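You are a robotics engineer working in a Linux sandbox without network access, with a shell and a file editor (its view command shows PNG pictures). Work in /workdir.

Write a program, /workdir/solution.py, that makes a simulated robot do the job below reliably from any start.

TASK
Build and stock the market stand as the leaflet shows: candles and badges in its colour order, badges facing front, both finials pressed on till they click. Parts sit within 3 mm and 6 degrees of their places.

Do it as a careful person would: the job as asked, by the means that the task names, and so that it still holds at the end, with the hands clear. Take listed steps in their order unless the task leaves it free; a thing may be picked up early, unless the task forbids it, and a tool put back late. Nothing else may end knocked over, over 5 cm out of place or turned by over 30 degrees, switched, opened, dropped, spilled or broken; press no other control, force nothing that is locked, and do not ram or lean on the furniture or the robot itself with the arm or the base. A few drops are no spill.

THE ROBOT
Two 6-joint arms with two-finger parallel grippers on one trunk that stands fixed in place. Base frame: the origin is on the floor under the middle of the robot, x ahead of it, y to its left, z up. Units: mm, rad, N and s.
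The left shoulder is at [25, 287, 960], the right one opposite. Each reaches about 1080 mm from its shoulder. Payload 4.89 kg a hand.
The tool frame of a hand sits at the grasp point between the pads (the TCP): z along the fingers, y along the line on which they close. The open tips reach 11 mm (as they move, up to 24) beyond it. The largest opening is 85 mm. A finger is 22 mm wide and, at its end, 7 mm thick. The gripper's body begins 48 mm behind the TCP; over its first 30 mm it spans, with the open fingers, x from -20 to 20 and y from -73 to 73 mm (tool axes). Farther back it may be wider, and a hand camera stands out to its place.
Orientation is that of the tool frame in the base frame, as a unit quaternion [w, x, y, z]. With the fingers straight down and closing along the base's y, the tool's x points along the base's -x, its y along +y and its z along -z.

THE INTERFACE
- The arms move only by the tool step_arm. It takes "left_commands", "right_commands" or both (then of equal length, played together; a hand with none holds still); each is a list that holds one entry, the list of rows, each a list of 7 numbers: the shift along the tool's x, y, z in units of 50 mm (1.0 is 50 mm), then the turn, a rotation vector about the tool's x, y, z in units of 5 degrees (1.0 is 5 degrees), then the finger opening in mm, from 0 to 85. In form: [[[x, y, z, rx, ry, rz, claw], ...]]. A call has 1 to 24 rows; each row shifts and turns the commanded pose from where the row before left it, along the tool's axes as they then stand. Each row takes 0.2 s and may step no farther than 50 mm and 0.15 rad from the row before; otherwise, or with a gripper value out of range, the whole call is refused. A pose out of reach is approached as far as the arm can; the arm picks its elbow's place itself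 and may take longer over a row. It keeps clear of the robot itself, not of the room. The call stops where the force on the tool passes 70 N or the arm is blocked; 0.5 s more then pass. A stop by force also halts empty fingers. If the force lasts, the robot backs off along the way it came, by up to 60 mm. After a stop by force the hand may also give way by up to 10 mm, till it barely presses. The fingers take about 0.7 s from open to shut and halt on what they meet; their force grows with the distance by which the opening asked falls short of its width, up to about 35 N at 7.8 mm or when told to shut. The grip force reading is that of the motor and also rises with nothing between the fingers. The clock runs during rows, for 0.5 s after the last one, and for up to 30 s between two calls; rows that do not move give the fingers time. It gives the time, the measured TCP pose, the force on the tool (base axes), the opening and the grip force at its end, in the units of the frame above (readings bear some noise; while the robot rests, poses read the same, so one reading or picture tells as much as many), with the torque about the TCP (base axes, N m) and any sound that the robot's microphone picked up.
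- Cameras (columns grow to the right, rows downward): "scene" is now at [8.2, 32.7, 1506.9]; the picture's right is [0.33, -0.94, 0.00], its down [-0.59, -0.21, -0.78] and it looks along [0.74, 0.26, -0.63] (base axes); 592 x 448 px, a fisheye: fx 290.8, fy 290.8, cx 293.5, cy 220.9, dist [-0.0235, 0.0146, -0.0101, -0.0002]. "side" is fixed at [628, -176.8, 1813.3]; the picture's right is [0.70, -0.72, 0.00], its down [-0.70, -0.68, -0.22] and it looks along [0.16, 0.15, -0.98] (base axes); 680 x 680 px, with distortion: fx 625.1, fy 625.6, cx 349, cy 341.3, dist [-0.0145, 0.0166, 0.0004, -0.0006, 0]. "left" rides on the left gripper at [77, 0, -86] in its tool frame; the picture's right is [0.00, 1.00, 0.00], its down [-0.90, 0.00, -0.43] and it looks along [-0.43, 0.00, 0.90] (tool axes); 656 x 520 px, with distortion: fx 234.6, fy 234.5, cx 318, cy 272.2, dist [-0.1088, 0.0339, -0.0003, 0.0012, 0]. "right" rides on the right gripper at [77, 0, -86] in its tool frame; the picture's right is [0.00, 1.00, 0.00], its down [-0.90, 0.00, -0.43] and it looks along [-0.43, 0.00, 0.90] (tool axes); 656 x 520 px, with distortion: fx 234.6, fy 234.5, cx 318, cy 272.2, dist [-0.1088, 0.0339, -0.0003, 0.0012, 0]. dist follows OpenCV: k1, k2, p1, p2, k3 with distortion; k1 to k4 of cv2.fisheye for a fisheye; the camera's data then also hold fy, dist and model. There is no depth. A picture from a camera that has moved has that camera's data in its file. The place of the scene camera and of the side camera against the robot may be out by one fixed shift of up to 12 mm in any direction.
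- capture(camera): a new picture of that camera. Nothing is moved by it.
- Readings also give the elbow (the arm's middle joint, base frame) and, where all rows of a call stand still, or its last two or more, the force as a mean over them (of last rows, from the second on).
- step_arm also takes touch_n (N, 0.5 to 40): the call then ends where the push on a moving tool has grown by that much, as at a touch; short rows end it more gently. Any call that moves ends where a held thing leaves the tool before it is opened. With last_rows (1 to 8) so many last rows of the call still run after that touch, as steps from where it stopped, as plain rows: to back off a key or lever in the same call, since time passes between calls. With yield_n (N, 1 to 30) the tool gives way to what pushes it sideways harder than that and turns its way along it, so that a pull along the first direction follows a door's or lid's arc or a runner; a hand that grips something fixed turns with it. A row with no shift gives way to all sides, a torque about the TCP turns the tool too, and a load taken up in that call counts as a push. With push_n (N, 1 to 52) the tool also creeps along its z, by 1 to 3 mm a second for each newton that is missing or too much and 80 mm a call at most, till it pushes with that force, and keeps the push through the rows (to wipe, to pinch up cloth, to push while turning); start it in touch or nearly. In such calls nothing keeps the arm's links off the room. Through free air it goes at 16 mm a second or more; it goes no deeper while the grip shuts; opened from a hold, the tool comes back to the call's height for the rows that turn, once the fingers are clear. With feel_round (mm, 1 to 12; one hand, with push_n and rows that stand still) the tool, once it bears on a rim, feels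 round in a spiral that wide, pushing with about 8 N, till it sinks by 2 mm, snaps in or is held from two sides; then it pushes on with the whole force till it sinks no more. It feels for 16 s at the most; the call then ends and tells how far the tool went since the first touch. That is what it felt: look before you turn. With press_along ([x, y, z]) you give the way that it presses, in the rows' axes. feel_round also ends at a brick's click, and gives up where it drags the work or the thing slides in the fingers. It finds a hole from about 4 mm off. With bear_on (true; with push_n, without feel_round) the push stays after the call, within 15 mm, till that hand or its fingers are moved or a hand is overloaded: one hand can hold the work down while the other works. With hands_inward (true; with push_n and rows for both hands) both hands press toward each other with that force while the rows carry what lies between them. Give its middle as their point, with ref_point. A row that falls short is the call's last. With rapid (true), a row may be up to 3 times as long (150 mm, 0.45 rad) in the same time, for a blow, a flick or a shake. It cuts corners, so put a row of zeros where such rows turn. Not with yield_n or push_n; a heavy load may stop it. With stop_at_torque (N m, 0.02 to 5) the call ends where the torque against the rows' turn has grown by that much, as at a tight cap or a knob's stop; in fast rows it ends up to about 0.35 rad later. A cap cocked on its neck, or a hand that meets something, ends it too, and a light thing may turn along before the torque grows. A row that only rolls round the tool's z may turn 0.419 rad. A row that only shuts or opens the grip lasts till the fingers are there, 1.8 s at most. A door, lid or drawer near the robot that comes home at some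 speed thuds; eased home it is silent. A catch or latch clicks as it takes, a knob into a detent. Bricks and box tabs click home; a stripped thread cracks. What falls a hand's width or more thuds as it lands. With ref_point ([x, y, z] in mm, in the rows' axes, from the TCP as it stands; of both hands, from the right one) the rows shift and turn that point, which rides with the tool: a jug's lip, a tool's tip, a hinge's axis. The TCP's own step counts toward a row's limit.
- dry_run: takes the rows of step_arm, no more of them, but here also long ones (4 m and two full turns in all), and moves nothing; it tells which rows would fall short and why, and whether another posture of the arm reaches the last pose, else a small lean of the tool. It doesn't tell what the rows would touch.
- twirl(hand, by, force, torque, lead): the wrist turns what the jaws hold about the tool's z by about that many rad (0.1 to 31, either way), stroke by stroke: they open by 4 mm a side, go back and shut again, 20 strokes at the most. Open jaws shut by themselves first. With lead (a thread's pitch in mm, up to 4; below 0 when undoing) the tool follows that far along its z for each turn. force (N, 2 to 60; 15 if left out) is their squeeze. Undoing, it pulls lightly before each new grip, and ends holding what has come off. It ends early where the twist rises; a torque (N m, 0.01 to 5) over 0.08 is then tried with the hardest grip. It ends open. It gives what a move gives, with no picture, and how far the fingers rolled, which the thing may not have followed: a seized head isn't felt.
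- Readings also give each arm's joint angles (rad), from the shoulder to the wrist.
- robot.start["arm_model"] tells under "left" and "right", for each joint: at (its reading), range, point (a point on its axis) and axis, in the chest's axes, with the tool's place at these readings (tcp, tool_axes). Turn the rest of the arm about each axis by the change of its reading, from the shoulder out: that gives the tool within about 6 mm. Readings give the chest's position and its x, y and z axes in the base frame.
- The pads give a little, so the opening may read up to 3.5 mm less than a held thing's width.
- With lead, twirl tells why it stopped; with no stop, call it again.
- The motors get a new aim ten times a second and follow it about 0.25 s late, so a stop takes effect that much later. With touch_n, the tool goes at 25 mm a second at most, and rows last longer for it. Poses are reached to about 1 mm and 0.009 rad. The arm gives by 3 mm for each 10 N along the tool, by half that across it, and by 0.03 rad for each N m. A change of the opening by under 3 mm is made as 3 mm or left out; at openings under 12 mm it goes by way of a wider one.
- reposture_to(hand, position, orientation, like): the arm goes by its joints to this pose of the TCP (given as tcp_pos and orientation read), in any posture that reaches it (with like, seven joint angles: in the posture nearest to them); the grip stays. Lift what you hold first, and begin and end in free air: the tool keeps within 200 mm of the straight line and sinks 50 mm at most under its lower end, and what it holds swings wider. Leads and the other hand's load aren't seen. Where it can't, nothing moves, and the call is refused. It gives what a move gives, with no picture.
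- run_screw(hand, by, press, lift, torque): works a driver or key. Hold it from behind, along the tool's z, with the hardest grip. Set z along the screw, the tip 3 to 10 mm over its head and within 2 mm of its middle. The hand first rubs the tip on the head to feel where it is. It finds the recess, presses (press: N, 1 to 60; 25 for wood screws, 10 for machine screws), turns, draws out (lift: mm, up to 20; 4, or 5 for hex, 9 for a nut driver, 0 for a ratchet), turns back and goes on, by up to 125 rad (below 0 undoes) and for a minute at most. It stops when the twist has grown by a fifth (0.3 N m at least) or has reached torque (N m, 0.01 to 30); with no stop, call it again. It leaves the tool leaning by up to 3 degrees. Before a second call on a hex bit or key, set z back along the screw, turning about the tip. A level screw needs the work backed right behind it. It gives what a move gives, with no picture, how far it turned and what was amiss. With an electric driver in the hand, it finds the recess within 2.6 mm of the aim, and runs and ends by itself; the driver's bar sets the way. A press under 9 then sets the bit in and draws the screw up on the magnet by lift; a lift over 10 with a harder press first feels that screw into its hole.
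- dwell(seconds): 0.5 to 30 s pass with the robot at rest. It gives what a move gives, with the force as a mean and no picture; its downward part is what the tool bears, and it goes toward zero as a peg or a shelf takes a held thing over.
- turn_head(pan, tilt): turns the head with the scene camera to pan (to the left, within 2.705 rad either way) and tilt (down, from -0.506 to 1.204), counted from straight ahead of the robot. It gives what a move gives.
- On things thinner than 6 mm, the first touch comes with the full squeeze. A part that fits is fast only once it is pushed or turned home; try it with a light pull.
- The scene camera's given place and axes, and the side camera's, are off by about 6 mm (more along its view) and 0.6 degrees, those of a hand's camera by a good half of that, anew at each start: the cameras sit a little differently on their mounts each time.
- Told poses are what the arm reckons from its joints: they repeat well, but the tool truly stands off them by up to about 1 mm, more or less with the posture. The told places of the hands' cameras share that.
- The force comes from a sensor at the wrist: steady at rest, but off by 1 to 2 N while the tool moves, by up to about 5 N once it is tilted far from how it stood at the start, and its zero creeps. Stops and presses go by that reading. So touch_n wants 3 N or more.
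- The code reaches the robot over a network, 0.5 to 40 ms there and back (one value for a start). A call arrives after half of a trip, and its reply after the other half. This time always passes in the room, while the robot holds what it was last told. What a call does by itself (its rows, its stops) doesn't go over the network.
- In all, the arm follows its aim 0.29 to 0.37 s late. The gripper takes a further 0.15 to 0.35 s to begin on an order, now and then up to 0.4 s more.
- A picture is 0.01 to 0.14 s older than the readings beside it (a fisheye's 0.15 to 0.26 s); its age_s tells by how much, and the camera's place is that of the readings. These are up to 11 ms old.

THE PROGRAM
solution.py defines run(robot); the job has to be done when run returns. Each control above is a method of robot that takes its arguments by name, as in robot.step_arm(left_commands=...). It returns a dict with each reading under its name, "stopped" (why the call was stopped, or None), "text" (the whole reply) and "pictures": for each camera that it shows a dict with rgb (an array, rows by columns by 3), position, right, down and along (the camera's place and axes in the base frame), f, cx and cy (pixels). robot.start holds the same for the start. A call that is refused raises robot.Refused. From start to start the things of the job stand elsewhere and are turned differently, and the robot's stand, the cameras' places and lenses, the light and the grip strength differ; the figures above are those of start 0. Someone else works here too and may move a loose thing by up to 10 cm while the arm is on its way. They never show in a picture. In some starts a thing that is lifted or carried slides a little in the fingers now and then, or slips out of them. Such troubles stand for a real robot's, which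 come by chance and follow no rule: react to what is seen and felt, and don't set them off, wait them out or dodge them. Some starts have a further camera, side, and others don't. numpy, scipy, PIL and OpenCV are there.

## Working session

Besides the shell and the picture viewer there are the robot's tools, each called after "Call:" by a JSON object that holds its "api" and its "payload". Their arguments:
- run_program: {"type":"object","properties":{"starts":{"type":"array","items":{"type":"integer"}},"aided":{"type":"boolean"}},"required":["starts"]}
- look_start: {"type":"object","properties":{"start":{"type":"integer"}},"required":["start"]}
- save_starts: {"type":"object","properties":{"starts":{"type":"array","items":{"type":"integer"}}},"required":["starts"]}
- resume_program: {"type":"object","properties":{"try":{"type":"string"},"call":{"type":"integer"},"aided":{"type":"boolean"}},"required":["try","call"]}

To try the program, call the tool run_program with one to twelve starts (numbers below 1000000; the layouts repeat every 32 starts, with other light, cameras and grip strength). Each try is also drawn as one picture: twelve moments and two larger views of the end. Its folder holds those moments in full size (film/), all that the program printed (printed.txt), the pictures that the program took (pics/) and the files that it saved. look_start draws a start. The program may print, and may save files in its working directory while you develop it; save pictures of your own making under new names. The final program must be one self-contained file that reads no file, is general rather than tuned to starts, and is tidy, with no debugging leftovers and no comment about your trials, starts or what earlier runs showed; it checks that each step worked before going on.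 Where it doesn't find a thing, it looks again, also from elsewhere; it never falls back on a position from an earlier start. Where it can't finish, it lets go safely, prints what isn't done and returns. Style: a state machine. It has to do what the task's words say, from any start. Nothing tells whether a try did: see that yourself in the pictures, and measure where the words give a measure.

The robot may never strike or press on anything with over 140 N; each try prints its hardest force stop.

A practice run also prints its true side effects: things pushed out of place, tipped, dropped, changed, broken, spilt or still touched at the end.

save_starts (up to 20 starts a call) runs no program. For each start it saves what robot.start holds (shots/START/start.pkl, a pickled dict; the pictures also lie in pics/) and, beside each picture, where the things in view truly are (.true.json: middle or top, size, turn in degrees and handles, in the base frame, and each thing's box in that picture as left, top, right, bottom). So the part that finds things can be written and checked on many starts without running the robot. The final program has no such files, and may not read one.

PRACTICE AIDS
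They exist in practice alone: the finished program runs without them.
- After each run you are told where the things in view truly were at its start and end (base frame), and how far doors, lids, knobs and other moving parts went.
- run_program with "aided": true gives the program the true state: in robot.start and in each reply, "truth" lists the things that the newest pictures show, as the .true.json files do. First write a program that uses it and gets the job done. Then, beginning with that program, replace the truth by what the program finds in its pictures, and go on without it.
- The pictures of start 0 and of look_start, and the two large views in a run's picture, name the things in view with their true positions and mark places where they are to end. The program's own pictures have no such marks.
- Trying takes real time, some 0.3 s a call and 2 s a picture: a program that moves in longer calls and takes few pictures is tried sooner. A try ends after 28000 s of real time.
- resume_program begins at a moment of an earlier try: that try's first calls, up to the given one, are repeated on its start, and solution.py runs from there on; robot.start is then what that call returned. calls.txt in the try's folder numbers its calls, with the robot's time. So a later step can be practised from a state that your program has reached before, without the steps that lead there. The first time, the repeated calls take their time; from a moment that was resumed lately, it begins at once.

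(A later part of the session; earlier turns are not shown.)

```bash
cd /workdir; cat src/c_fit.py dev/tail.py build.sh drop.sh dev/lg.sh
```

```text
# ---------------------------------------------------------------------------
# Pictures, and fitting shapes to their edges
# ---------------------------------------------------------------------------

EDGE_NOISE = 0.8                # pixels; generous, as neighbouring samples err together
MOUNT_SPREAD = (4.0, 0.45)      # mm and degrees by which a camera may sit off its told place
POSE_SPREAD = (0.5, 0.1)        # the same for the pose that a picture was taken from

TABLE_COLOUR = np.array([163.0, 168.0, 161.0])      # what the table top is balanced to

# Colour: hue range in degrees, saturation range, brightness range.
COLOURS = {
    "wood": ((20, 70), (0.09, 0.62), (90, 999)),
    "cream": ((-180, 180), (0.0, 0.45), (110, 999)),
    "white": ((-180, 180), (0.0, 0.135), (196, 999)),
    "grey": ((-180, 180), (0.0, 0.11), (50, 215)),
    "dark": ((-180, 180), (0.0, 1.0), (0, 150)),
    "reddish": ((-45, 12), (0.22, 1.0), (60, 999)),
    "greenish": ((90, 200), (0.14, 1.0), (30, 999)),
    "brown": ((5, 34), (0.25, 0.9), (18, 190)),
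    "amber": ((16, 40), (0.45, 1.0), (70, 999)),
    "teal": ((162, 198), (0.33, 1.0), (35, 999)),
    "pink": ((-72, -10), (0.06, 0.7), (70, 999)),
    "red": ((-14, 11), (0.45, 1.0), (45, 999)),
    "orange": ((14, 40), (0.55, 1.0), (60, 999)),
    "yellow": ((40, 64), (0.5, 1.0), (70, 999)),
    "green": ((95, 156), (0.3, 1.0), (25, 999)),
    "blue": ((204, 240), (0.4, 1.0), (30, 999)),
    "purple": ((250, 296), (0.3, 1.0), (30, 999)),
}


def hsv_of(rgb):
    hsv = cv2.cvtColor(np.asarray(rgb, np.float32).reshape(-1, 1, 3), cv2.COLOR_RGB2HSV)
    return [channel.reshape(rgb.shape[:-1]) for channel in hsv[:, 0].T]


def is_colour(rgb, name):
    hue, sat, val = hsv_of(rgb)
    (h0, h1), (s0, s1), (v0, v1) = COLOURS[name]
    return ((hue - h0) % 360 <= h1 - h0) & (sat >= s0) & (sat <= s1) & (val >= v0) & (val <= v1)


def likeness(rgb, name):
    """From 0 to 1: how near colours are to the named one's hue, and how strong."""
    hue, sat, _ = hsv_of(rgb)
    off = (hue - np.mean(COLOURS[name][0]) + 180) % 360 - 180
    return np.exp(-(off / 24) ** 2) * np.clip((sat - 0.05) / 0.3, 0, 1)


def level_grid(xs, ys, cell, z):
    x, y = np.meshgrid(np.arange(*xs, cell), np.arange(*ys, cell), indexing="ij")
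    return np.stack([x, y, np.full_like(x, z)], -1)


def camera_pose(picture):
    u, _, vt = np.linalg.svd(np.array([picture["right"], picture["down"], picture["along"]], float).T)
    return pose(picture["position"], u @ vt)


class View:
    """A hand camera's picture with the pose that it was taken from."""

    def __init__(self, hand, picture, opening):
        self.hand, self.opening = hand, opening
        self.rgb = np.asarray(picture["rgb"], np.float32)
        self.told_tool = camera_pose(picture) @ inverse(hand.told_mount)
        self.focal = np.array([picture["f"], picture.get("fy", picture["f"])], float)
        self.centre = np.array([picture["cx"], picture["cy"]], float)
        self.dist = np.r_[picture.get("dist", []), np.zeros(5)][:5]
        self.wobble = np.zeros(6)
        self.balance()

    def balance(self):
        """Even out exposure and colour cast by the grey of the table top."""
        points = level_grid((620, 1060), (-520, 560), 10.0, TABLE_Z).reshape(-1, 3)
        seen = self.colours(self.pixels(points[self.shows(points)]))
        grey = seen[(seen.min(1) > 0.78 * seen.max(1)) & (seen[:, 1] > seen[:, 0] - 8) & (seen[:, 1] < 225)]
        if len(grey) > 300:
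            self.hand.gain = (TABLE_COLOUR / np.median(grey, 0)).astype(np.float32)
        self.rgb = self.rgb * self.hand.gain

    @property
    def eye(self):
        return nudged(self.told_tool @ self.hand.mount, self.wobble)

    @property
    def tool(self):
        return self.eye @ inverse(self.hand.mount)

    def lens(self, local):
        """Pixels of points given in the camera's axes."""
        k1, k2, p1, p2, k3 = self.dist
        depth = np.maximum(local[..., 2], 1.0)
        x, y = local[..., 0] / depth, local[..., 1] / depth
        r2 = np.minimum(x * x + y * y, 3.5)
        radial = 1 + r2 * (k1 + r2 * (k2 + r2 * k3))
        bent = np.stack([x * radial + 2 * p1 * x * y + p2 * (r2 + 2 * x * x),
                         y * radial + p1 * (r2 + 2 * y * y) + 2 * p2 * x * y], -1)
        return np.clip(bent, -9, 9) * self.focal + self.centre

    def pixels(self, points):
        return self.lens(carry(inverse(self.eye), points))

    def inside(self, uv, margin=6):
        height, width = self.rgb.shape[:2]
        return ((uv[..., 0] > margin) & (uv[..., 0] < width - 1 - margin)
                & (uv[..., 1] > margin) & (uv[..., 1] < height - 1 - margin))

    def shows(self, points):
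        """Which points are in the picture and not behind the gripper."""
        gripper = np.vstack([finger_boxes(self.opening), PALM])
        shown = self.inside(self.pixels(points))
        shown[shown] = ~hidden(self.eye[:3, 3], points[shown], [(self.tool, gripper)], 1.0, 2.0)
        return shown

    def moved_to(self, tool):
        """A stand-in for the view that the camera would have with the tool there."""
        view = copy.copy(self)
        view.told_tool, view.wobble = tool, np.zeros(6)
        return view

    def coverage(self, thing):
        """How much of a thing is in sight, and how large."""
        points = carry(thing.world(), thing.shape.rows[::3, :3])
        return (self.shows(points) / np.linalg.norm(points - self.eye[:3, 3], axis=1) ** 0.5).sum()

    def colours(self, uv):
        flat = uv.reshape(-1, 2).astype(np.float32)
        padded = np.zeros((-(-max(len(flat), 1) // 512) * 512, 2), np.float32)
        padded[:len(flat)] = flat
        out = cv2.remap(self.rgb, padded.reshape(-1, 512, 2), None, cv2.INTER_LINEAR,
                        borderMode=cv2.BORDER_REPLICATE)
        return out.reshape(-1, 3)[:len(flat)].reshape(*uv.shape[:-1], 3)


def hidden(eye, points, solids, grow, slack):
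    """Which points are hidden from eye by the solids, each a pose with its boxes."""
    blocked = np.zeros(len(points), bool)
    for T, boxes in solids:
        back = inverse(T)
        start = carry(back, eye)
        ray = carry(back, points) - start
        length = np.linalg.norm(ray, axis=1)
        ray = np.where(np.abs(ray) < 1e-6, 1e-6, ray)[:, None]
        half = np.maximum(boxes[:, 3:] + grow, 0.05)
        a, b = (boxes[:, :3] - half - start) / ray, (boxes[:, :3] + half - start) / ray
        enter, leave = np.minimum(a, b).max(2), np.maximum(a, b).min(2)
        blocked |= ((enter < leave) & (leave > 0) & (enter < (1 - slack / length)[:, None])).any(1)
    return blocked


def screens(view, thing, others):
    """The solids that may hide a thing: the other things, and the other hand if that holds it."""
    hand = thing.holder
    return ([other.solid(view) for other in others if other is not thing]
            + (hand.solids(hand.tool, hand.opening) if hand and hand is not view.hand else []))


def visible_edges(view, thing, others):
    """A thing's edge samples that the view shows: rows, pixels, outward normals, creases and trust."""
    T, eye = thing.world(view), view.eye[:3, 3]
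    local_eye = carry(inverse(T), eye)
    rows = thing.shape.edges_from(local_eye)
    sight = unit(local_eye - rows[:, :3])
    shows_a, shows_b = (sight * rows[:, 6:9]).sum(1) > 0.03, (sight * rows[:, 13:16]).sum(1) > 0.03
    keep = np.choose(rows[:, 20].astype(int), [shows_a | shows_b, shows_a ^ shows_b, shows_a, shows_a])
    keep &= view.shows(carry(T, rows[:, :3]))
    rows, shows_a, shows_b = rows[keep], shows_a[keep], shows_b[keep]
    world = carry(T, rows[:, :3])
    uv = view.pixels(world)
    along = view.pixels(carry(T, rows[:, :3] + rows[:, 3:6])) - uv
    normal = unit(along[:, ::-1] * (1, -1))
    width_a, width_b = [((view.pixels(carry(T, rows[:, :3] + rows[:, i:i + 3] * rows[:, i + 3:i + 4])) - uv)
                         * normal).sum(1) for i in (9, 16)]
    normal *= -np.sign(np.where(shows_a, width_a, width_b))[:, None]
    narrow = (shows_a & (np.abs(width_a) < 2.2)) | (shows_b & (np.abs(width_b) < 2.2) & (rows[:, 20] == OUTLINE))
    narrow &= rows[:, 20] != BEND
    crease = shows_a & shows_b & (rows[:, 20] == OUTLINE)
    keep = (np.linalg.norm(along, axis=1) > 0.25) & ~(narrow & crease)
    keep &= ~hidden(eye, world, [(T, thing.shape.cores)], -0.4, 1.2)
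    keep &= ~hidden(eye, world, screens(view, thing, others), 0.3, 3.0)
    trust = np.where(narrow, 0.4, 1.0) * np.where(crease, 0.6, 1.0)
    return rows[keep], uv[keep], normal[keep], crease[keep], trust[keep]


class Match:
    """For each of a thing's edge samples in a view, the edges within reach pixels that could be it."""

    def __init__(self, view, thing, others, reach):
        self.view, self.thing = view, thing
        rows, uv, self.normal, self.crease, trust = visible_edges(view, thing, others)
        self.points, kind = rows[:, :3], rows[:, 20]
        if len(rows) == 0:
            return
        across = np.arange(-reach - 3, reach + 3.1, 0.5)
        tangent = self.normal[:, ::-1] * (1, -1)
        grid = (uv[:, None, None] + across[None, :, None, None] * self.normal[:, None, None]
                + np.array([-1.5, -0.5, 0.5, 1.5])[None, None, :, None] * tangent[:, None, None])
        profile = view.colours(grid).mean(2)
        slope = 2 * gaussian_filter1d(profile, 1.3, axis=1, order=1, mode="nearest")
        strength = np.linalg.norm(slope, axis=2)
        own = is_colour(profile, thing.colour)
        if (kind == PAINT).any():
            own = np.where((kind == PAINT)[:, None], is_colour(profile, "red"), own | is_colour(profile, "red"))
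        here, before, after = strength[:, 6:-6], strength[:, 5:-7], strength[:, 7:-5]
        good = (here > before) & (here >= after) & (here > 4.0)
        good &= (kind != RIM)[:, None] | (slope[:, 6:-6].sum(2) < 0)
        # Light thrown up by a shelf tints what is held over it, so its colour counts for less.
        score = good * here * np.where(own[:, 3:-9] | own[:, 1:-11], 1.0, 0.25 if thing.holder else 0.0)
        score = np.where(score > 0.3 * score.max(1, keepdims=True), score, 0.0)
        offset = across[6:-6] + 0.25 * (before - after) / np.minimum(before + after - 2 * here, -1e-6)
        best = np.argsort(-score, 1)[:, :3]
        score = np.take_along_axis(score, best, 1)
        self.found = ((uv * self.normal).sum(1)[:, None]
                      + np.where(score > 0, np.take_along_axis(offset, best, 1), 1e3))
        self.trust = trust[:, None] * np.minimum(score / 15.0, 1.0)

    def errors(self):
        """Pixels from each sample to its nearest candidate, their weights, and the samples in the camera's axes."""
        local = carry(inverse(self.view.eye) @ self.thing.world(self.view), self.points)
        errors = self.found - (self.view.lens(local) * self.normal).sum(1)[:, None]
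        nearest = np.abs(errors).argmin(1)[:, None]
        return np.take_along_axis(errors, nearest, 1)[:, 0], np.take_along_axis(self.trust, nearest, 1)[:, 0], local


def matches_of(views, things, others, reach):
    found = [Match(view, thing, others, reach) for view in views for thing in things]
    return [match for match in found if len(match.points)]


def outline_errors(views, things, others):
    """Pixels from each of the things' outline samples in sight to an edge of the pictures."""
    return np.abs([error for m in matches_of(views, things, others, 2) for error in m.errors()[0][~m.crease]])


def agreement(views, things, others):
    errors = outline_errors(views, things, others)
    return (errors < 1.2).sum() / max(len(errors), 10)


def merit(views, things, others):
    return np.maximum(1 - (outline_errors(views, things, others) / 1.3) ** 2, -0.5).sum()


def presence(views, thing, others, unseen=0.0):
    """The share of a thing's body that has its colour, as far as the views show it other than edge-on."""
    coloured = in_sight = 0.0
    for view in views:
        points = carry(thing.world(view), thing.shape.body)
        uv = view.pixels(points)
        if np.linalg.eigvalsh(np.cov(uv.T))[0] > 1.5:
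            seen = view.shows(points) & ~hidden(view.eye[:3, 3], points, screens(view, thing, others), 0.0, 1.0)
            in_sight += seen.mean()
            coloured += (seen & is_colour(view.colours(uv), thing.colour)).mean()
    return coloured / in_sight if in_sight > 0.1 else unseen


def is_missing(views, thing, others):
    return presence(views, thing, others, unseen=1.0) < 0.3


def fit(views, free, others, reaches=(6, 3, 2), calibrate=False):
    """Move things until their edges lie on those of the pictures.

    free maps each thing to the spread that its pose may have: mm along and degrees about its
    own axes. With calibrate the cameras' mounts move too.
    """
    hands = list(dict.fromkeys(view.hand for view in views)) if calibrate else []
    owners = {**free, **dict.fromkeys(views, POSE_SPREAD), **dict.fromkeys(hands, MOUNT_SPREAD)}
    column = {owner: slice(6 * i, 6 * i + 6) for i, owner in enumerate(owners)}
    spread = np.array([np.repeat(values, 6 // len(values)) for values in owners.values()], float)
    stiffness = 1 / np.maximum(np.c_[spread[:, :3], np.radians(spread[:, 3:])].ravel(), 1e-6) ** 2
    start = {thing: (thing.pose if thing.home is None else thing.home) @ pose(thing.pivot) for thing in free}

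    for reach in reaches:
        matches = matches_of(views, free, others, reach)
        for cutoff in np.geomspace(reach + 1.0, max(1.2, reach / 3), 4):
            drift = np.concatenate([twist_between(start[t], t.pose @ pose(t.pivot)) for t in free]
                                   + [v.wobble for v in views] + [twist_between(h.told_mount, h.mount) for h in hands])
            H, g = np.diag(stiffness), -stiffness * drift
            for match in matches:
                view = match.view
                error, weight, local = match.errors()
                weight = weight * np.maximum(1 - (error / cutoff) ** 2, 0) ** 2 / EDGE_NOISE ** 2
                uv = view.lens(local)
                slope = np.stack([((view.lens(local + 0.05 * e) - uv) * match.normal).sum(1) / 0.05
                                  for e in np.eye(3)], 1)
                blocks = {}
                for thing in match.thing.lineage():
                    if thing in free:
                        frame = inverse(view.eye) @ thing.world(view) @ pose(thing.pivot)
                        own = slope @ frame[:3, :3]
                        blocks[thing] = np.c_[own, np.cross(carry(inverse(frame), local), own)]
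                if match.thing.holder is not view.hand:
                    for owner in (view, view.hand) if calibrate else (view,):
                        blocks[owner] = -np.c_[slope, np.cross(local, slope)]
                J, used = np.hstack(list(blocks.values())), np.r_[tuple(column[owner] for owner in blocks)]
                H[np.ix_(used, used)] += J.T @ (J * weight[:, None])
                g[used] += J.T @ (weight * np.clip(error, -50, 50))
            step = np.linalg.solve(H, g)
            for thing in free:
                thing.pose = nudged(thing.pose @ pose(thing.pivot), step[column[thing]]) @ pose(-thing.pivot)
            for view in views:
                view.wobble = view.wobble + step[column[view]]
            for hand in hands:
                hand.mount = nudged(hand.mount, step[column[hand]])


def refit(views, lead, starts, spread, others, reaches):
    """Fit a thing, with what it carries, from other starting poses; it takes the best if that is clearly better."""
    group = [thing for thing in others if lead in thing.lineage()]
    free = {**{thing: thing.play for thing in group}, lead: spread}

    def state():
        return [thing.pose for thing in group], [view.wobble for view in views], lead.home

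    def restore(poses, wobbles, home):
        lead.home = home
        for thing, T in zip(group, poses):
            thing.pose = T
        for view, wobble in zip(views, wobbles):
            view.wobble = wobble

    first = best = state()
    most = merit(views, group, others)
    most += 4 + 0.1 * abs(most)
    for start in starts:
        restore(first[0], [np.zeros(6)] * len(views), None)
        lead.pose = start
        fit(views, free, others, reaches)
        lead.home = None if first[2] is None else lead.pose
        score = merit(views, group, others)
        if score > most:
            best, most = state(), score
    restore(*best)
    return best is not first




# ---- dev harness ----
import pickle, os, time, traceback, glob
np.set_printoptions(suppress=True, precision=1, linewidth=250)
LOG = []
CLOCK = {'calls': 0, 't': 0.0, 'pics': 0}
def log(*a, quiet=False):
    LOG.append(f"[{CLOCK['calls']} {CLOCK['t']:.0f}s p{CLOCK['pics']}] " + ' '.join(str(x) for x in a).replace('np.float64', ''))
    if OFFLINE: print(LOG[-1]) if not quiet or OFFLINE > 1 else None
    else:
        with open('log.txt', 'a') as f: f.write(('. ' if quiet else '') + LOG[-1] + '\n')
def tw(A, B):
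    t = twist_between(A, B); return np.r_[t[:3], np.degrees(t[3:])]
def extra(text):
    return ' | '.join(l for l in text.split('\n') if not l.startswith(('t:', 'left_', 'right_', 'chest', 'head', 'left joints allow', 'right joints allow')) and 'as much as was asked' not in l and 'stops so far' not in l)
def edge_count(*a):
    e = outline_errors(*a); return int((e < 1.2).sum()), len(e)
OFFLINE = 0
class Recorder:
    def __init__(s, robot, past=None, upto=0):
        s.robot, s.past, s.upto, s.i = robot, past, upto, 0
        s.Refused = getattr(robot, 'Refused', RuntimeError)
        s.start = past[0] if past else robot.start
        s.file, s.part = open('record.pkl', 'wb') if robot else None, 0
        s.dump(s.start)
    def dump(s, x):
        if s.file:
            if s.file.tell() > 35e6: s.part += 1; s.file = open(f'record{s.part}.pkl', 'wb')
            pickle.dump(pack(x), s.file); s.file.flush()
    def __getattr__(s, name):
        def call(**k):
            replay = s.past and s.i + 1 < len(s.past) and (CLOCK['calls'] < s.upto or not s.robot)
            if replay:
                s.i += 1; r = s.past[s.i]
                if r['call'] != name: raise SystemError(f"replay wants {name}, has {r['call']} at {CLOCK}")
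                r = unpack(r)
            elif not s.robot: raise SystemError('end of record')
            else:
                r = dict(getattr(s.robot, name)(**k)); r['call'] = name; r['args'] = k
            s.dump(r)
            CLOCK['pics'] += name == 'capture'; CLOCK['calls'] += 1
            CLOCK['t'] = r.get('t', CLOCK['t'])
            if name != 'capture' and extra(r['text']): log('>', extra(r['text']))
            return r
        return call
def pack(r):
    r = dict(r); r['pictures'] = {k: dict(p, rgb=p['rgb'] if isinstance(p['rgb'], bytes) else cv2.imencode('.png', np.asarray(p['rgb']), [16, 1])[1].tobytes()) for k, p in r.get('pictures', {}).items()}
    return r
def unpack(r):
    r = dict(r); r['pictures'] = {k: dict(p, rgb=cv2.imdecode(np.frombuffer(p['rgb'], np.uint8), 1)) for k, p in r.get('pictures', {}).items()}
    return r
def load_record(name):
    out = []
    for path in sorted(glob.glob(f'/workdir/runs/{name}/record*.pkl')):
      with open(path, 'rb') as f:
        try:
            while True: out.append(pickle.load(f))
        except EOFError: pass
    out[0] = unpack(out[0])
    return out
RESUME = None
DROPS = None
class DropJob(Job):
    def __init__(s, robot):
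        Job.__init__(s, robot)
        s.chance = np.random.default_rng(int(np.asarray(robot.start['pictures']['left']['rgb'], np.int64).sum()))
        s.drops = [int(s.chance.choice(d)) for d in DROPS[0]]; s.shows = [int(s.chance.choice(d)) for d in DROPS[2]]; log('DROPS', s.drops, s.shows); s.all = None
    def bring(s):
        s.all = s.all or list(s.steps)
        i = s.all.index(s.step) if s.step in s.all else -1
        if i in s.drops:
            s.drops.remove(i); hand = s.hand
            up, over, _ = route(hand, hand.within_reach(s.seated_tool(s.step.depth + SAG)), s.things)
            h = s.chance.uniform(0.3, 1) * (up[2, 3] - hand.tool[2, 3])
            if s.chance.random() < 0.25: hand.go(up); L = hand.line(up, over); hand.follow(L[:1 + int(s.chance.random() * len(L) * .5)])
            else: hand.rise(h)
            log('DROP', str(s.step), round(h), hand.load.middle()); hand.grip(s.plan.grip.width + 5); hand.let_go(); hand.send(np.zeros((5, 6)))
            raise Trouble('dev drop')
        if i in s.shows:
            s.shows.remove(i); return s.show
        return Job.bring(s)
    def give_up(s):
        step = next((t for t in s.steps if not t.part), None)
        if not step or step.kind not in ('badge', 'candle', 'finial'): return Job.give_up(s)
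        log('SKIP', str(step)); print('SKIP', step); s.steps.remove(step); s.mishaps = 0
        if s.hand.load and s.find_resting_place(): s.set_down()
        if s.hand.load: return None
        s.lost = None
        return s.choose
    def choose(s):
        if sum(1 for t in s.steps if t.part) >= DROPS[1]: return s.finish
        return Job.choose(s)
def run(robot):
    t0 = time.time()
    r = Recorder(robot, load_record(RESUME[0]), RESUME[1]) if RESUME else Recorder(robot)
    try: (DropJob if DROPS else Job)(r).run()
    except Exception: log(traceback.format_exc()); print(traceback.format_exc()[-400:])
    print(CLOCK, round(time.time() - t0), round(time.process_time()))
#!/bin/bash
# build.sh [final | RUN CALL]
cd /workdir
if [ "$1" = final ]; then cat src/*.py | grep -v '#dev$' > solution.py
else cat src/*.py dev/tail.py > solution.py
  [ -n "$1" ] && sed -i "s/^RESUME = None/RESUME = ('$1', $2)/" solution.py
fi
python -m py_compile solution.py
#!/bin/bash
# drop.sh 'DROPS' : practice build that opens the fingers on chosen parts
cd /workdir; ./build.sh; sed -i "s/^DROPS = None/DROPS = $1/" solution.py; grep -n "^DROPS" solution.py
#!/bin/bash
# lg.sh RUN FROM TO : compact log by call number
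awk -v a=${2:-0} -v b=${3:-99999} '/^\[/{n=substr($1,2)+0} !/^\. /{ if(n>=a&&n<=b) print}' /workdir/runs/$1/log.txt | sed 's/ p[0-9]*\]/]/; s/  */ /g; s/\[ /[/g; s/ \]/]/g; s/-0\. /0 /g; s/\. / /g; s/\.\]/]/g; s/-0\]/0]/g; s/; the commanded pose.*//' | cut -c1-190
```

```bash
cd /workdir; for s in 144 145; do echo "=== $s"; bash dev/lg.sh 014_start$s | grep -v -E "sight|verify|sink|find |calibrate|leads|area|finial 0|badge \[|candle \[|again" | cut -c1-170 | head -150; done
```

```text
=== 144
[0 0s] DROPS [5, 7, 8, 10, 12, 15] [14, 6]
[21 27s] finial 1.0 [-90 25.9 16]
[21 27s] finial 1.0 [-30 30 16]
[37 52s] slide to [742.2 146.3 740] -82 left 20.6
[46 70s] grasp 20.1 [-2.7 -0.3 0.1] [0.3 -0.2 0]
[48 80s] slid None [2 0.1 0] 22.8 [-1.1 1.1 -0.5]
[53 86s] slide to [735.3 129.5 740] -78 left 14.4
[62 96s] grasp 20.1 [0 -2.5 0.1] [-0.1 -0.8 -1]
[63 99s] slid None [0.8 1.4 0.4] 20.1 [0.1 0.5 0.9]
[68 105s] == brown side right [0 24 0] 0.7 base
[73 114s] spot [7 -9.3 0 -0.1 -0.1 -0.9] 0.73 (129, 146) 1.0
[79 123s] grasp 8.9 [0.3 -0.3 0.2] [-0.8 -0.1 0.3]
[87 137s] gauge [-0.5 -0.1 1.6 0 -0.1 -0.1] off [0 5 12 -0.3 0 -0.2] (64, 70)
[96 148s] == brown side right [0 16 0] 0.3 base
[106 161s] grasp 8.9 [0 0.4 0.1] [-0.6 0 0]
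[116 174s] gauge [0.5 0 -4.1 0.1 -0.2 -0.1] off [0 5.8 11.9 0.4 -0.2 0.3] (78, 82)
[124 184s] == pink candle shelf left [0 8 0] 0.1 base
[136 202s] grasp 54.1 [-0.1 0.2 0.4] [-0.2 -0.4 0.2]
[145 215s] gauge [-0.1 0.1 -0.2 0 0.2 0] off [5.5 -0.8 16.1 0.2 0.1 0.4] (140, 141)
[155 227s] == teal badge shelf left [0 8 0] 0.1 base
[164 239s] grasp 54.1 [0.1 0 -0.4] [0 -0.2 0.4]
[171 250s] gauge [-0.1 0.1 -0.6 0.1 0.4 0] off [4.4 0.9 16 0.5 0.3 0.1] (163, 177)
[180 260s] == blue badge left [0 8 0] 0.9 base
[183 264s] spot [0 1.1 0 0 0 0.1] 0.68 (0, 57) 0.0
[186 269s] spot [-0.3 0.5 0 2.4 0.1 -0.1] 0.69 (54, 58) 0.0
[189 273s] grasp 5.6 [-0.8 -0.3 0] [0 -0.8 0.6]
[197 285s] gauge [1.2 0.3 -2.4 -0.1 -0.3 0] off [1.2 3.7 9 -0.4 0 -0.2] (32, 35)
[209 302s] on top left [0 0 0] [-0.5 -0.5 -0.5] [-0.2 -0.1 1.9]
[210 303s] press 10 [-0.1 -0.5 -0.7] [-0.7 0.1 8.4]
[214 307s] == orange badge right [180 24 0] 1.5 base
[225 325s] grasp 5.6 [-0.2 -0.3 -0.2] [-0.6 1 -0.2]
[227 328s] DROP orange badge 160 [765.2 -248.4 949.9]
[228 330s] > heard: thud
[229 331s] TROUBLE bring dev drop
[245 352s] search [760.1 -251.6 946.1] 0.16 (8, 87)
[252 366s] found [793.5 -247 760.1] [1 0 0] [0 0 -1]
[252 366s] == orange badge left [39 97 66] 7.5 [874 235.8 741]
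[264 390s] grasp 0.0 [-1 -0.4 3.3] [0.4 -0.1 -0.7]
[264 390s] TROUBLE grasp the fingers did not close on the part
[281 414s] search [788.4 -255.4 760.1] 1.0 (242, 242)
[281 414s] == orange badge left [90 130 0] 8.7 [860 232 741]
[292 433s] grasp 0.0 [-0.6 1 3.5] [-0.2 0.2 0]
[292 433s] TROUBLE grasp the fingers did not close on the part
[310 461s] search [789.4 -269.6 760.3] 1.0 (244, 244)
[310 461s] == orange badge left [90 130 0] 7.1 [860 232 741]
[322 481s] grasp 0.0 [0 -1.6 3.3] [-0.6 0.3 -0.5]
[322 481s] TROUBLE grasp the fingers did not close on the part
[340 509s] search [789.6 -269.6 760.4] 1.0 (244, 244)
[340 509s] == orange badge left [90 130 0] 7.1 [860 232 741]
[351 528s] grasp 0.0 [-0.6 0.8 3.7] [0.1 -0.2 0.4]
[351 528s] TROUBLE grasp the fingers did not close on the part
[369 554s] search [791 -276.3 760.7] 1.0 (244, 244)
[369 554s] == orange badge left [90 130 0] 7.5 [860 232 741]
[381 574s] grasp 0.0 [-1.6 -0.2 3.6] [-0.6 -0.5 0.3]
[381 574s] TROUBLE grasp the fingers did not close on the part
[398 600s] search [793 -275.5 746.7] 0.82 (57, 110)
[405 613s] found [793.2 -303.4 743.8] [1 0 0] [0 0 -1]
[405 613s] == orange badge right [0 0 90] 5.1 [714 -324.2 741]
[414 635s] grasp 0.0 [-1 -0.1 2.5] [-0.2 0.4 -0.3]
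[414 635s] TROUBLE grasp the fingers did not close on the part
[414 635s] SKIP orange badge
[414 635s] == purple badge left [0 0 0] 0.9 base
[415 636s] > stopped in row 3 (right hand): the held thing left the tool
[415 636s] TROUBLE approach the right arm was stopped: stopped in row 3 (right hand): the held thing left the tool
[427 653s] search [768.6 -73.9 772] 0.79 (134, 153)
[427 653s] == purple badge left [0 0 0] 0.9 base
[432 662s] spot [-0.2 0.7 0 -0.2 0 0.1] 0.67 (5, 37) 0.0
[435 667s] spot [0.2 0.7 -0.1 0.4 -0.1 0.4] 0.62 (41, 47) 0.85
[438 671s] grasp 5.6 [-1.4 0 0] [-0.1 0.2 0]
[447 685s] show [0.8 0.8 0.8 0 0 -0.1] [(35, 35), (48, 49)] [0 0 0]
[456 696s] gauge [0.3 0.5 -0.8 0.4 -0.1 0] off [0.2 3.9 9 0.3 0 -0.1] (31, 35)
[473 714s] gauge [-0.2 -0.2 0 -0.2 0.4 0] off [-0.1 2.2 9 -0.4 0 -0.3] (31, 35)
[490 732s] gauge [0.1 0.1 0 0.1 -0.1 0] off [-0.6 3.8 9 -0.1 0 0.1] (31, 35)
[504 751s] on top left [-15 0 0] [0 -0.3 -0.9] [-0.3 0.3 1.1]
[505 752s] press 10 [0.4 -0.3 -1.2] [-1 0.8 9.6]
[509 756s] == green badge right [180 16 0] 0.9 base
[520 773s] grasp 5.6 [-0.1 -0.1 0] [-0.2 0 -0.2]
[522 776s] DROP green badge 77 [767.3 -190.1 866.3]
[524 779s] TROUBLE bring dev drop
[539 799s] search [778.1 -191.1 827.1] 0.36 (67, 252)
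[546 812s] found [795.4 -189.8 759.8] [1 0 0] [0 0 -1]
[546 812s] == green badge left [90 122 0] 5.6 [860 232 741]
[558 837s] > stopped in row 1 (left hand): the force on the tool passed its limit at 70 N (the readings are from after the stop)
[558 837s] grasp 0.0 [-1.6 -0.7 4.9] [-0.4 -0.6 0.4]
[558 837s] TROUBLE grasp the fingers did not close on the part
[575 862s] search [795.5 -188.7 759.7] 1.0 (227, 229)
[575 862s] == green badge left [90 122 0] 5.6 [860 232 741]
[587 882s] grasp 0.0 [-0.9 0.4 3.2] [-0.4 0.4 0.5]
[587 882s] TROUBLE grasp the fingers did not close on the part
[604 910s] search [795.7 -187.5 759.7] 1.0 (223, 224)
[604 910s] == green badge left [90 122 0] 5.6 [860 232 741]
[615 930s] grasp 0.0 [-1.2 1 4.6] [-0.1 -0.2 0.4]
[615 930s] TROUBLE grasp the fingers did not close on the part
[632 957s] search [795.8 -187.2 760.2] 1.0 (223, 224)
[632 957s] == green badge left [90 121 0] 5.5 [860 232 741]
[643 977s] grasp 0.0 [-1 0.8 3.7] [0.2 0.3 -0.5]
[643 977s] TROUBLE grasp the fingers did not close on the part
[662 1006s] search [796.1 -184.8 759.2] 1.0 (225, 225)
[662 1006s] == green badge left [90 114 0] 5.8 [860 232 741]
[674 1026s] grasp 0.0 [-0.4 0.4 2.8] [0.4 0.8 0]
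[674 1026s] TROUBLE grasp the fingers did not close on the part
[692 1053s] search [796.8 -177.3 759.4] 1.0 (226, 228)
[692 1053s] == green badge left [90 122 0] 5.8 [860 232 741]
[703 1073s] grasp 0.0 [-1 1.3 4.5] [1.4 0 -0.3]
[703 1073s] TROUBLE grasp the fingers did not close on the part
[703 1073s] SKIP green badge
[703 1073s] == yellow candle right [0 8 0] 0.1 base
[704 1074s] > stopped in row 3 (left hand): the held thing left the tool
[704 1074s] TROUBLE approach the left arm was stopped: stopped in row 3 (left hand): the held thing left the tool
[719 1097s] search [834.3 -191.4 786.5] 1.0 (141, 150)
[719 1097s] == yellow candle right [0 8 0] 0.1 base
[728 1109s] grasp 21.1 [0 -0.1 0] [0.4 -0.6 -0.2]
[730 1112s] DROP yellow candle 37 [834.3 -191.7 841.3]
[732 1115s] TROUBLE bring dev drop
[746 1134s] search [833.2 -191.4 818.6] 0.95 (175, 219)
[746 1134s] == yellow candle right [0 8 0] 0.1 base
[749 1138s] spot [1 -0.8 -2.6 -0.4 1.3 0] 0.72 (53, 74) 0.86
[752 1142s] spot [-0.8 0.5 -2.9 0.5 1.3 0] 0.7 (52, 74) 0.85
[755 1146s] grasp 0.0 [0.3 0.2 3.1] [-0.9 0.2 -0.1]
[755 1146s] TROUBLE grasp the fingers did not close on the part
[775 1177s] search [833.8 -191.3 814.8] 0.96 (173, 218)
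[775 1177s] == yellow candle right [0 8 0] 0.1 base
[778 1180s] spot [0.9 0.1 -1.4 0.4 0.7 0] 0.68 (50, 73) 0.91
[781 1184s] spot [3.2 -0.2 -9.8 0 -4.4 2] 0.8 (59, 74) 0.98
[784 1188s] grasp 22.1 [0.2 -0.1 -0.2] [-0.5 -0.6 -0.2]
[795 1202s] gauge [-0.1 -0.5 -16.8 -0.6 0.3 0] off [1 3.5 48 -0.9 0 -0.4] (56, 64)
[812 1232s] on top left [0 0 0] [-0.3 -1 -0.8] [-0.1 0 1.5]
[813 1234s] press 10 [0.2 -0.5 -0.8] [-0.9 -1 11.4]
[817 1238s] == purple candle right [0 8 0] 0.0 base
[829 1255s] grasp 22.1 [-0.2 -0.8 0.5] [0.2 -0.5 -0.1]
[839 1269s] gauge [0.3 0.1 -0.7 0.2 -0.2 0] off [-0.1 5 48 0.3 0 0.1] (48, 52)
[847 1281s] == green candle right [0 8 0] 0.0 base
[856 1293s] grasp 22.1 [0.1 -0.1 0.5] [-0.2 0.3 0.5]
[858 1296s] DROP green candle 79 [832.4 -249.6 884.1]
[860 1299s] TROUBLE bring dev drop
[878 1321s] search [822.5 -264.4 856.3] 0.39 (79, 217)
[885 1334s] found [832.5 -249.1 780.2] [0 0 -1] [0.3 -1 0]
[885 1334s] TROUBLE choose no grip reaches both the part and its place
[897 1355s] search [833 -249 777.8] 0.75 (135, 207)
[904 1368s] found [832.7 -249.1 779.6] [0 0 -1] [0.3 -1 0]
[904 1368s] TROUBLE choose no grip reaches both the part and its place
[916 1388s] search [833.2 -249.1 777.7] 0.75 (136, 205)
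[923 1401s] found [832.6 -249 779.9] [0 0 -1] [0.4 -0.9 0]
[923 1401s] TROUBLE choose no grip reaches both the part and its place
[937 1424s] search [833.1 -249.1 778.1] 0.74 (135, 207)
[944 1436s] found [832.7 -249.1 779.6] [0 0 -1] [0.2 -1 0]
[944 1436s] TROUBLE choose no grip reaches both the part and its place
[956 1457s] search [833 -249 777.6] 0.76 (139, 209)
[963 1470s] found [832.6 -249.1 780] [0 0 -1] [0.1 -1 0]
[963 1470s] TROUBLE choose no grip reaches both the part and its place
=== 145
[0 0s] DROPS [5, 7, 9, 10, 12, 15] [1, 8]
[21 26s] finial 1.0 [-30.8 29.2 16]
[21 26s] finial 1.0 [-90.8 27.6 16]
[37 49s] == brown side right [0 24 0] 0.6 base
[48 74s] grasp 8.8 [0.2 0.5 0.4] [0.2 0.4 0.5]
[56 87s] gauge [-0.6 -0.1 1.5 0.1 0 -0.2] off [0.2 5.9 12 0.3 0 0.1] (60, 68)
[64 98s] == brown side right [0 24 0] 0.8 base
[73 110s] grasp 8.8 [0.1 0.1 -0.2] [1.1 -0.3 -0.1]
[83 125s] show [-0.3 -0.7 1 -0.3 0 0] [(59, 68), (117, 140)] [1 -0.4 0.3]
[91 137s] gauge [-0.3 0 0.5 0.2 0 0] off [-0.9 5.6 12 0.3 0 0.2] (63, 68)
[101 149s] == pink candle shelf left [0 8 0] 0.0 base
[113 168s] grasp 54.0 [-0.7 0.2 -0.1] [0.7 -0.1 -0.2]
[123 182s] gauge [0.6 -0.1 -0.6 -0.2 0.3 0] off [5.9 0.1 16.1 -0.5 0.1 0.1] (122, 143)
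[132 193s] == teal badge shelf left [0 8 0] 0.0 base
[141 205s] grasp 54.0 [-0.2 -0.3 0.1] [-0.3 0 0.1]
[148 215s] gauge [0.1 0 -0.4 0.2 0.3 0] off [5.9 -0.2 16.1 0.3 0.4 0.1] (161, 174)
[156 226s] == blue badge right [0 8 0] 0.7 base
[167 243s] grasp 5.6 [0.5 -0.4 -0.2] [-0.6 0.1 -0.4]
[175 255s] gauge [0.8 0.1 -1.4 0.1 0 0.1] off [0.6 3.9 9 0.2 0 0.4] (58, 67)
[183 265s] == orange badge right [0 0 0] 0.9 base
[192 277s] grasp 5.6 [0 0 0.2] [0.4 -0.5 -0.4]
[194 280s] DROP orange badge 134 [705.6 -395.3 923.4]
[195 281s] > heard: thud
[196 283s] TROUBLE bring dev drop
[213 305s] search [706.4 -395 923.3] 0.01 (4, 252)
[220 318s] found [731.1 -390 759] [1 0.1 0] [0 0 -1]
[220 318s] == orange badge right [51 89 53] 7.7 [768 -140 741]
[229 333s] grasp 0.0 [-1.3 1.5 5.3] [0.4 -0.4 -0.9]
[229 333s] TROUBLE grasp the fingers did not close on the part
[245 356s] search [733.8 -387.5 759.5] 1.0 (234, 235)
[245 356s] == orange badge right [-90 -90 0] 9.4 [768 -140 741]
[255 374s] grasp 0.0 [-0.5 -0.4 5] [0.1 -0.2 -0.6]
[255 374s] TROUBLE grasp the fingers did not close on the part
[270 396s] search [733.9 -384.4 759.2] 1.0 (233, 238)
[270 396s] == orange badge right [90 90 0] 7.5 [700 -528 741]
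[279 412s] grasp 0.0 [-1.2 1.9 7.2] [0 0.5 -0.4]
[279 412s] TROUBLE grasp the fingers did not close on the part
[294 432s] search [733.9 -383 759] 1.0 (238, 238)
[294 432s] == orange badge right [-90 -90 0] 9.6 [768 -140 741]
[304 449s] grasp 24.8 [0.2 -0.6 -0.2] [-0.8 -0.2 -0.7]
[307 453s] > heard: thud | stopped in row 1 (right hand): the held thing left the tool
[307 453s] TROUBLE set_down the part slipped out of the fingers
[321 475s] search [736.2 -375.4 867.8] 0.15 (9, 252)
[328 487s] found [731.7 -382.5 758.8] [1 0.1 0] [0 0 1]
[328 487s] == orange badge right [-90 89 0] 10.5 [700 -472 745]
[337 506s] grasp 36.0 [0.1 -0.1 0.5] [-0.2 -0.6 -0.2]
[355 535s] search [700 -501.3 744.1] 1.0 (239, 240)
[355 535s] == orange badge right [-90 49 0] 6.9 tray
[365 551s] grasp 36.0 [0 0 0.5] [0.3 -0.1 -0.1]
[375 567s] show [-0.3 -0.5 -0.8 0.9 -0.1 -0.1] [(38, 40), (45, 47)] [0.4 -0.2 0.2]
[383 579s] gauge [0.1 0 0.1 0.1 -0.2 0] off [-0.3 3.4 12.1 -0.3 0 0.1] (39, 41)
[398 597s] == orange badge right [0 40 0] 4.2 base
[407 609s] grasp 5.6 [-1.7 0.4 0] [-0.1 0.7 0.3]
[417 626s] gauge [1.7 0 -1.3 0 -0.1 0] off [1.3 3.7 9 0.1 0 0] (48, 49)
[427 637s] == purple badge right [0 0 0] 1.2 base
[436 650s] grasp 5.6 [0.5 0 0.4] [0.3 0 -0.2]
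[445 662s] gauge [0.2 -0.3 -0.7 -0.3 -0.1 -0.1] off [0.5 3 9 -0.5 0 -0.4] (51, 68)
[453 672s] == green badge right [0 8 0] 2.3 base
[462 684s] grasp 5.6 [0.1 -0.2 0.4] [0.2 -0.5 -0.6]
[465 689s] DROP green badge 89 [775.8 -164.7 961.7]
[466 690s] > heard: thud
[467 692s] TROUBLE bring dev drop
[486 716s] search [775.7 -164.9 961.7] 0.0 (0, 150)
[493 728s] found [796.8 -151.9 743.1] [0.8 0.6 0] [0 0 -1]
[493 728s] == green badge right [9 0 90] 5.4 [768 -140 741]
[502 747s] grasp 0.0 [0.5 0.8 5.7] [0.2 0.5 -0.2]
[502 747s] TROUBLE grasp the fingers did not close on the part
[516 767s] search [797.8 -150.7 742.8] 1.0 (237, 237)
[516 767s] == green badge right [9 0 90] 5.5 [768 -140 741]
[525 781s] grasp 0.0 [-0.9 -0.3 6.3] [0.3 0.1 0.2]
[525 781s] TROUBLE grasp the fingers did not close on the part
[539 803s] search [797.3 -151 742.5] 1.0 (244, 244)
[539 803s] == green badge right [10 0 90] 5.7 [768 -140 741]
[548 817s] grasp 0.0 [1 -0.3 5.5] [-0.5 0.4 -0.1]
[548 817s] TROUBLE grasp the fingers did not close on the part
[562 839s] search [796.9 -150.7 742.6] 1.0 (242, 242)
[562 839s] == green badge right [10 0 90] 5.6 [768 -140 741]
[571 853s] grasp 0.0 [-0.6 -1.3 6.7] [-0.2 0.1 0.1]
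[571 853s] TROUBLE grasp the fingers did not close on the part
[585 873s] search [796.9 -150.6 742.5] 1.0 (242, 242)
[585 873s] == green badge right [9 0 90] 5.7 [768 -140 741]
[594 887s] grasp 0.0 [0.1 -0.1 7.1] [-0.5 -0.2 0.2]
[594 887s] TROUBLE grasp the fingers did not close on the part
[609 908s] search [793.6 -152.5 742.3] 1.0 (242, 242)
[609 908s] == green badge right [-36 -43 75] 5.7 [768 -140 741]
[618 922s] grasp 23.1 [-2.1 0.2 3.7] [0.8 -0.6 -0.6]
[620 924s] > stopped in row 3 (right hand): the held thing left the tool
[620 924s] TROUBLE lift the part slipped out of the fingers
[620 924s] SKIP green badge
[620 924s] == yellow candle right [0 8 0] 0.0 base
[629 936s] grasp 22.0 [0.1 -0.2 0] [0 -0.6 -0.2]
[638 950s] show [-0.2 -0.8 2.9 -0.2 -0.3 0] [(46, 50), (62, 64)] [0.3 0.1 0]
[646 959s] gauge [0.6 0 -3 0.1 0.1 0] off [1.4 4.7 48 0.2 0 -0.3] (51, 53)
[654 972s] == purple candle right [0 8 0] 0.1 base
[663 983s] grasp 22.0 [-0.3 0 0.1] [0.2 -0.8 -0.2]
[665 986s] DROP purple candle 69 [777.7 -222.2 873.8]
[666 988s] > heard: thud
[667 989s] TROUBLE bring dev drop
[681 1007s] search [783.2 -223.2 859.4] 0.33 (58, 221)
[688 1019s] found [777.6 -222.4 780.5] [0 0 -1] [-0.1 -1 0]
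[688 1019s] TROUBLE choose no grip reaches both the part and its place
[701 1043s] search [778 -222.4 777.4] 0.75 (133, 205)
[708 1055s] found [777.4 -222.2 780.7] [0 0 -1] [-0.8 -0.6 0]
[708 1055s] TROUBLE choose no grip reaches both the part and its place
[721 1078s] search [778.2 -222.7 776.9] 0.75 (132, 200)
[728 1091s] found [777.5 -222.3 780.5] [0 0 -1] [-0.6 -0.8 0]
[728 1091s] TROUBLE choose no grip reaches both the part and its place
[741 1116s] search [778.2 -222.6 777.3] 0.76 (139, 203)
[748 1128s] found [777.5 -222.2 780.7] [0 0 -1] [-0.6 -0.8 0]
[748 1128s] TROUBLE choose no grip reaches both the part and its place
[761 1152s] search [778.3 -222.5 777.3] 0.75 (134, 201)
[768 1164s] found [777.6 -222.1 780.5] [0 0 -1] [-0.7 -0.7 0]
[768 1164s] TROUBLE choose no grip reaches both the part and its place
[780 1187s] search [778 -222.7 777.2] 0.75 (138, 203)
[787 1200s] found [777.5 -222.4 780.7] [0 0 -1] [-0.3 -1 0]
[787 1200s] TROUBLE choose no grip reaches both the part and its place
[787 1200s] SKIP purple candle
[787 1200s] == green candle right [0 8 0] 0.0 base
[796 1220s] grasp 21.2 [-0.1 0 0.2] [0.2 0.4 -0.2]
[798 1223s] DROP green candle 43 [773.2 -397.2 847.3]
[800 1226s] TROUBLE bring dev drop
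[814 1244s] search [774.2 -396.5 845] 0.57 (86, 219)
[821 1256s] found [773.1 -396.8 780.3] [0 0 -1] [0.4 -0.9 0]
[821 1256s] TROUBLE choose no grip reaches both the part and its place
[833 1278s] search [773.8 -396.8 776.8] 0.77 (139, 203)
[840 1291s] found [773.2 -396.9 780.3] [0 0 -1] [0.4 -0.9 0]
[840 1291s] TROUBLE choose no grip reaches both the part and its place
[853 1313s] search [773.6 -396.7 777.1] 0.77 (134, 206)
[860 1326s] found [773.1 -396.8 780.4] [0 0 -1] [0 -1 0]
[860 1326s] TROUBLE choose no grip reaches both the part and its place
[872 1348s] search [773.6 -396.9 777.1] 0.78 (136, 209)
[879 1360s] found [773.1 -396.9 780.6] [0 0 -1] [0.3 -1 0]
[879 1360s] TROUBLE choose no grip reaches both the part and its place
[893 1384s] search [773.8 -396.8 777.2] 0.75 (136, 198)
[900 1396s] found [773.3 -396.9 780.3] [0 0 -1] [0.9 -0.5 0]
[900 1396s] TROUBLE choose no grip reaches both the part and its place
[912 1418s] search [773.5 -396.6 776.7] 0.76 (139, 207)
[919 1430s] found [773.2 -396.7 780.3] [0 0 -1] [0.2 -1 0]
[919 1430s] TROUBLE choose no grip reaches both the part and its place
[919 1430s] SKIP green candle
[919 1430s] == red candle right [0 8 0] 0.0 base
[928 1449s] grasp 22.0 [0 -0.1 0] [-0.2 -0.4 0.2]
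[937 1462s] gauge [0.1 0.2 -0.9 0.3 0 0] off [0 3.8 48 0.2 0 0] (45, 51)
[945 1474s] == amber post right [0 16 0] 0.1 base
[954 1486s] grasp 14.0 [0.5 -0.2 1] [-0.2 0.1 -0.6]
[957 1491s] DROP amber post 152 [920.1 -251.5 997.9]
[958 1492s] > heard: thud
[959 1494s] TROUBLE bring dev drop
[978 1518s] search [920.1 -251.2 997] 0.0 (0, 0)
[989 1535s] found [920.3 -251.7 818.9] [0 0 1] [0 -1 0]
```

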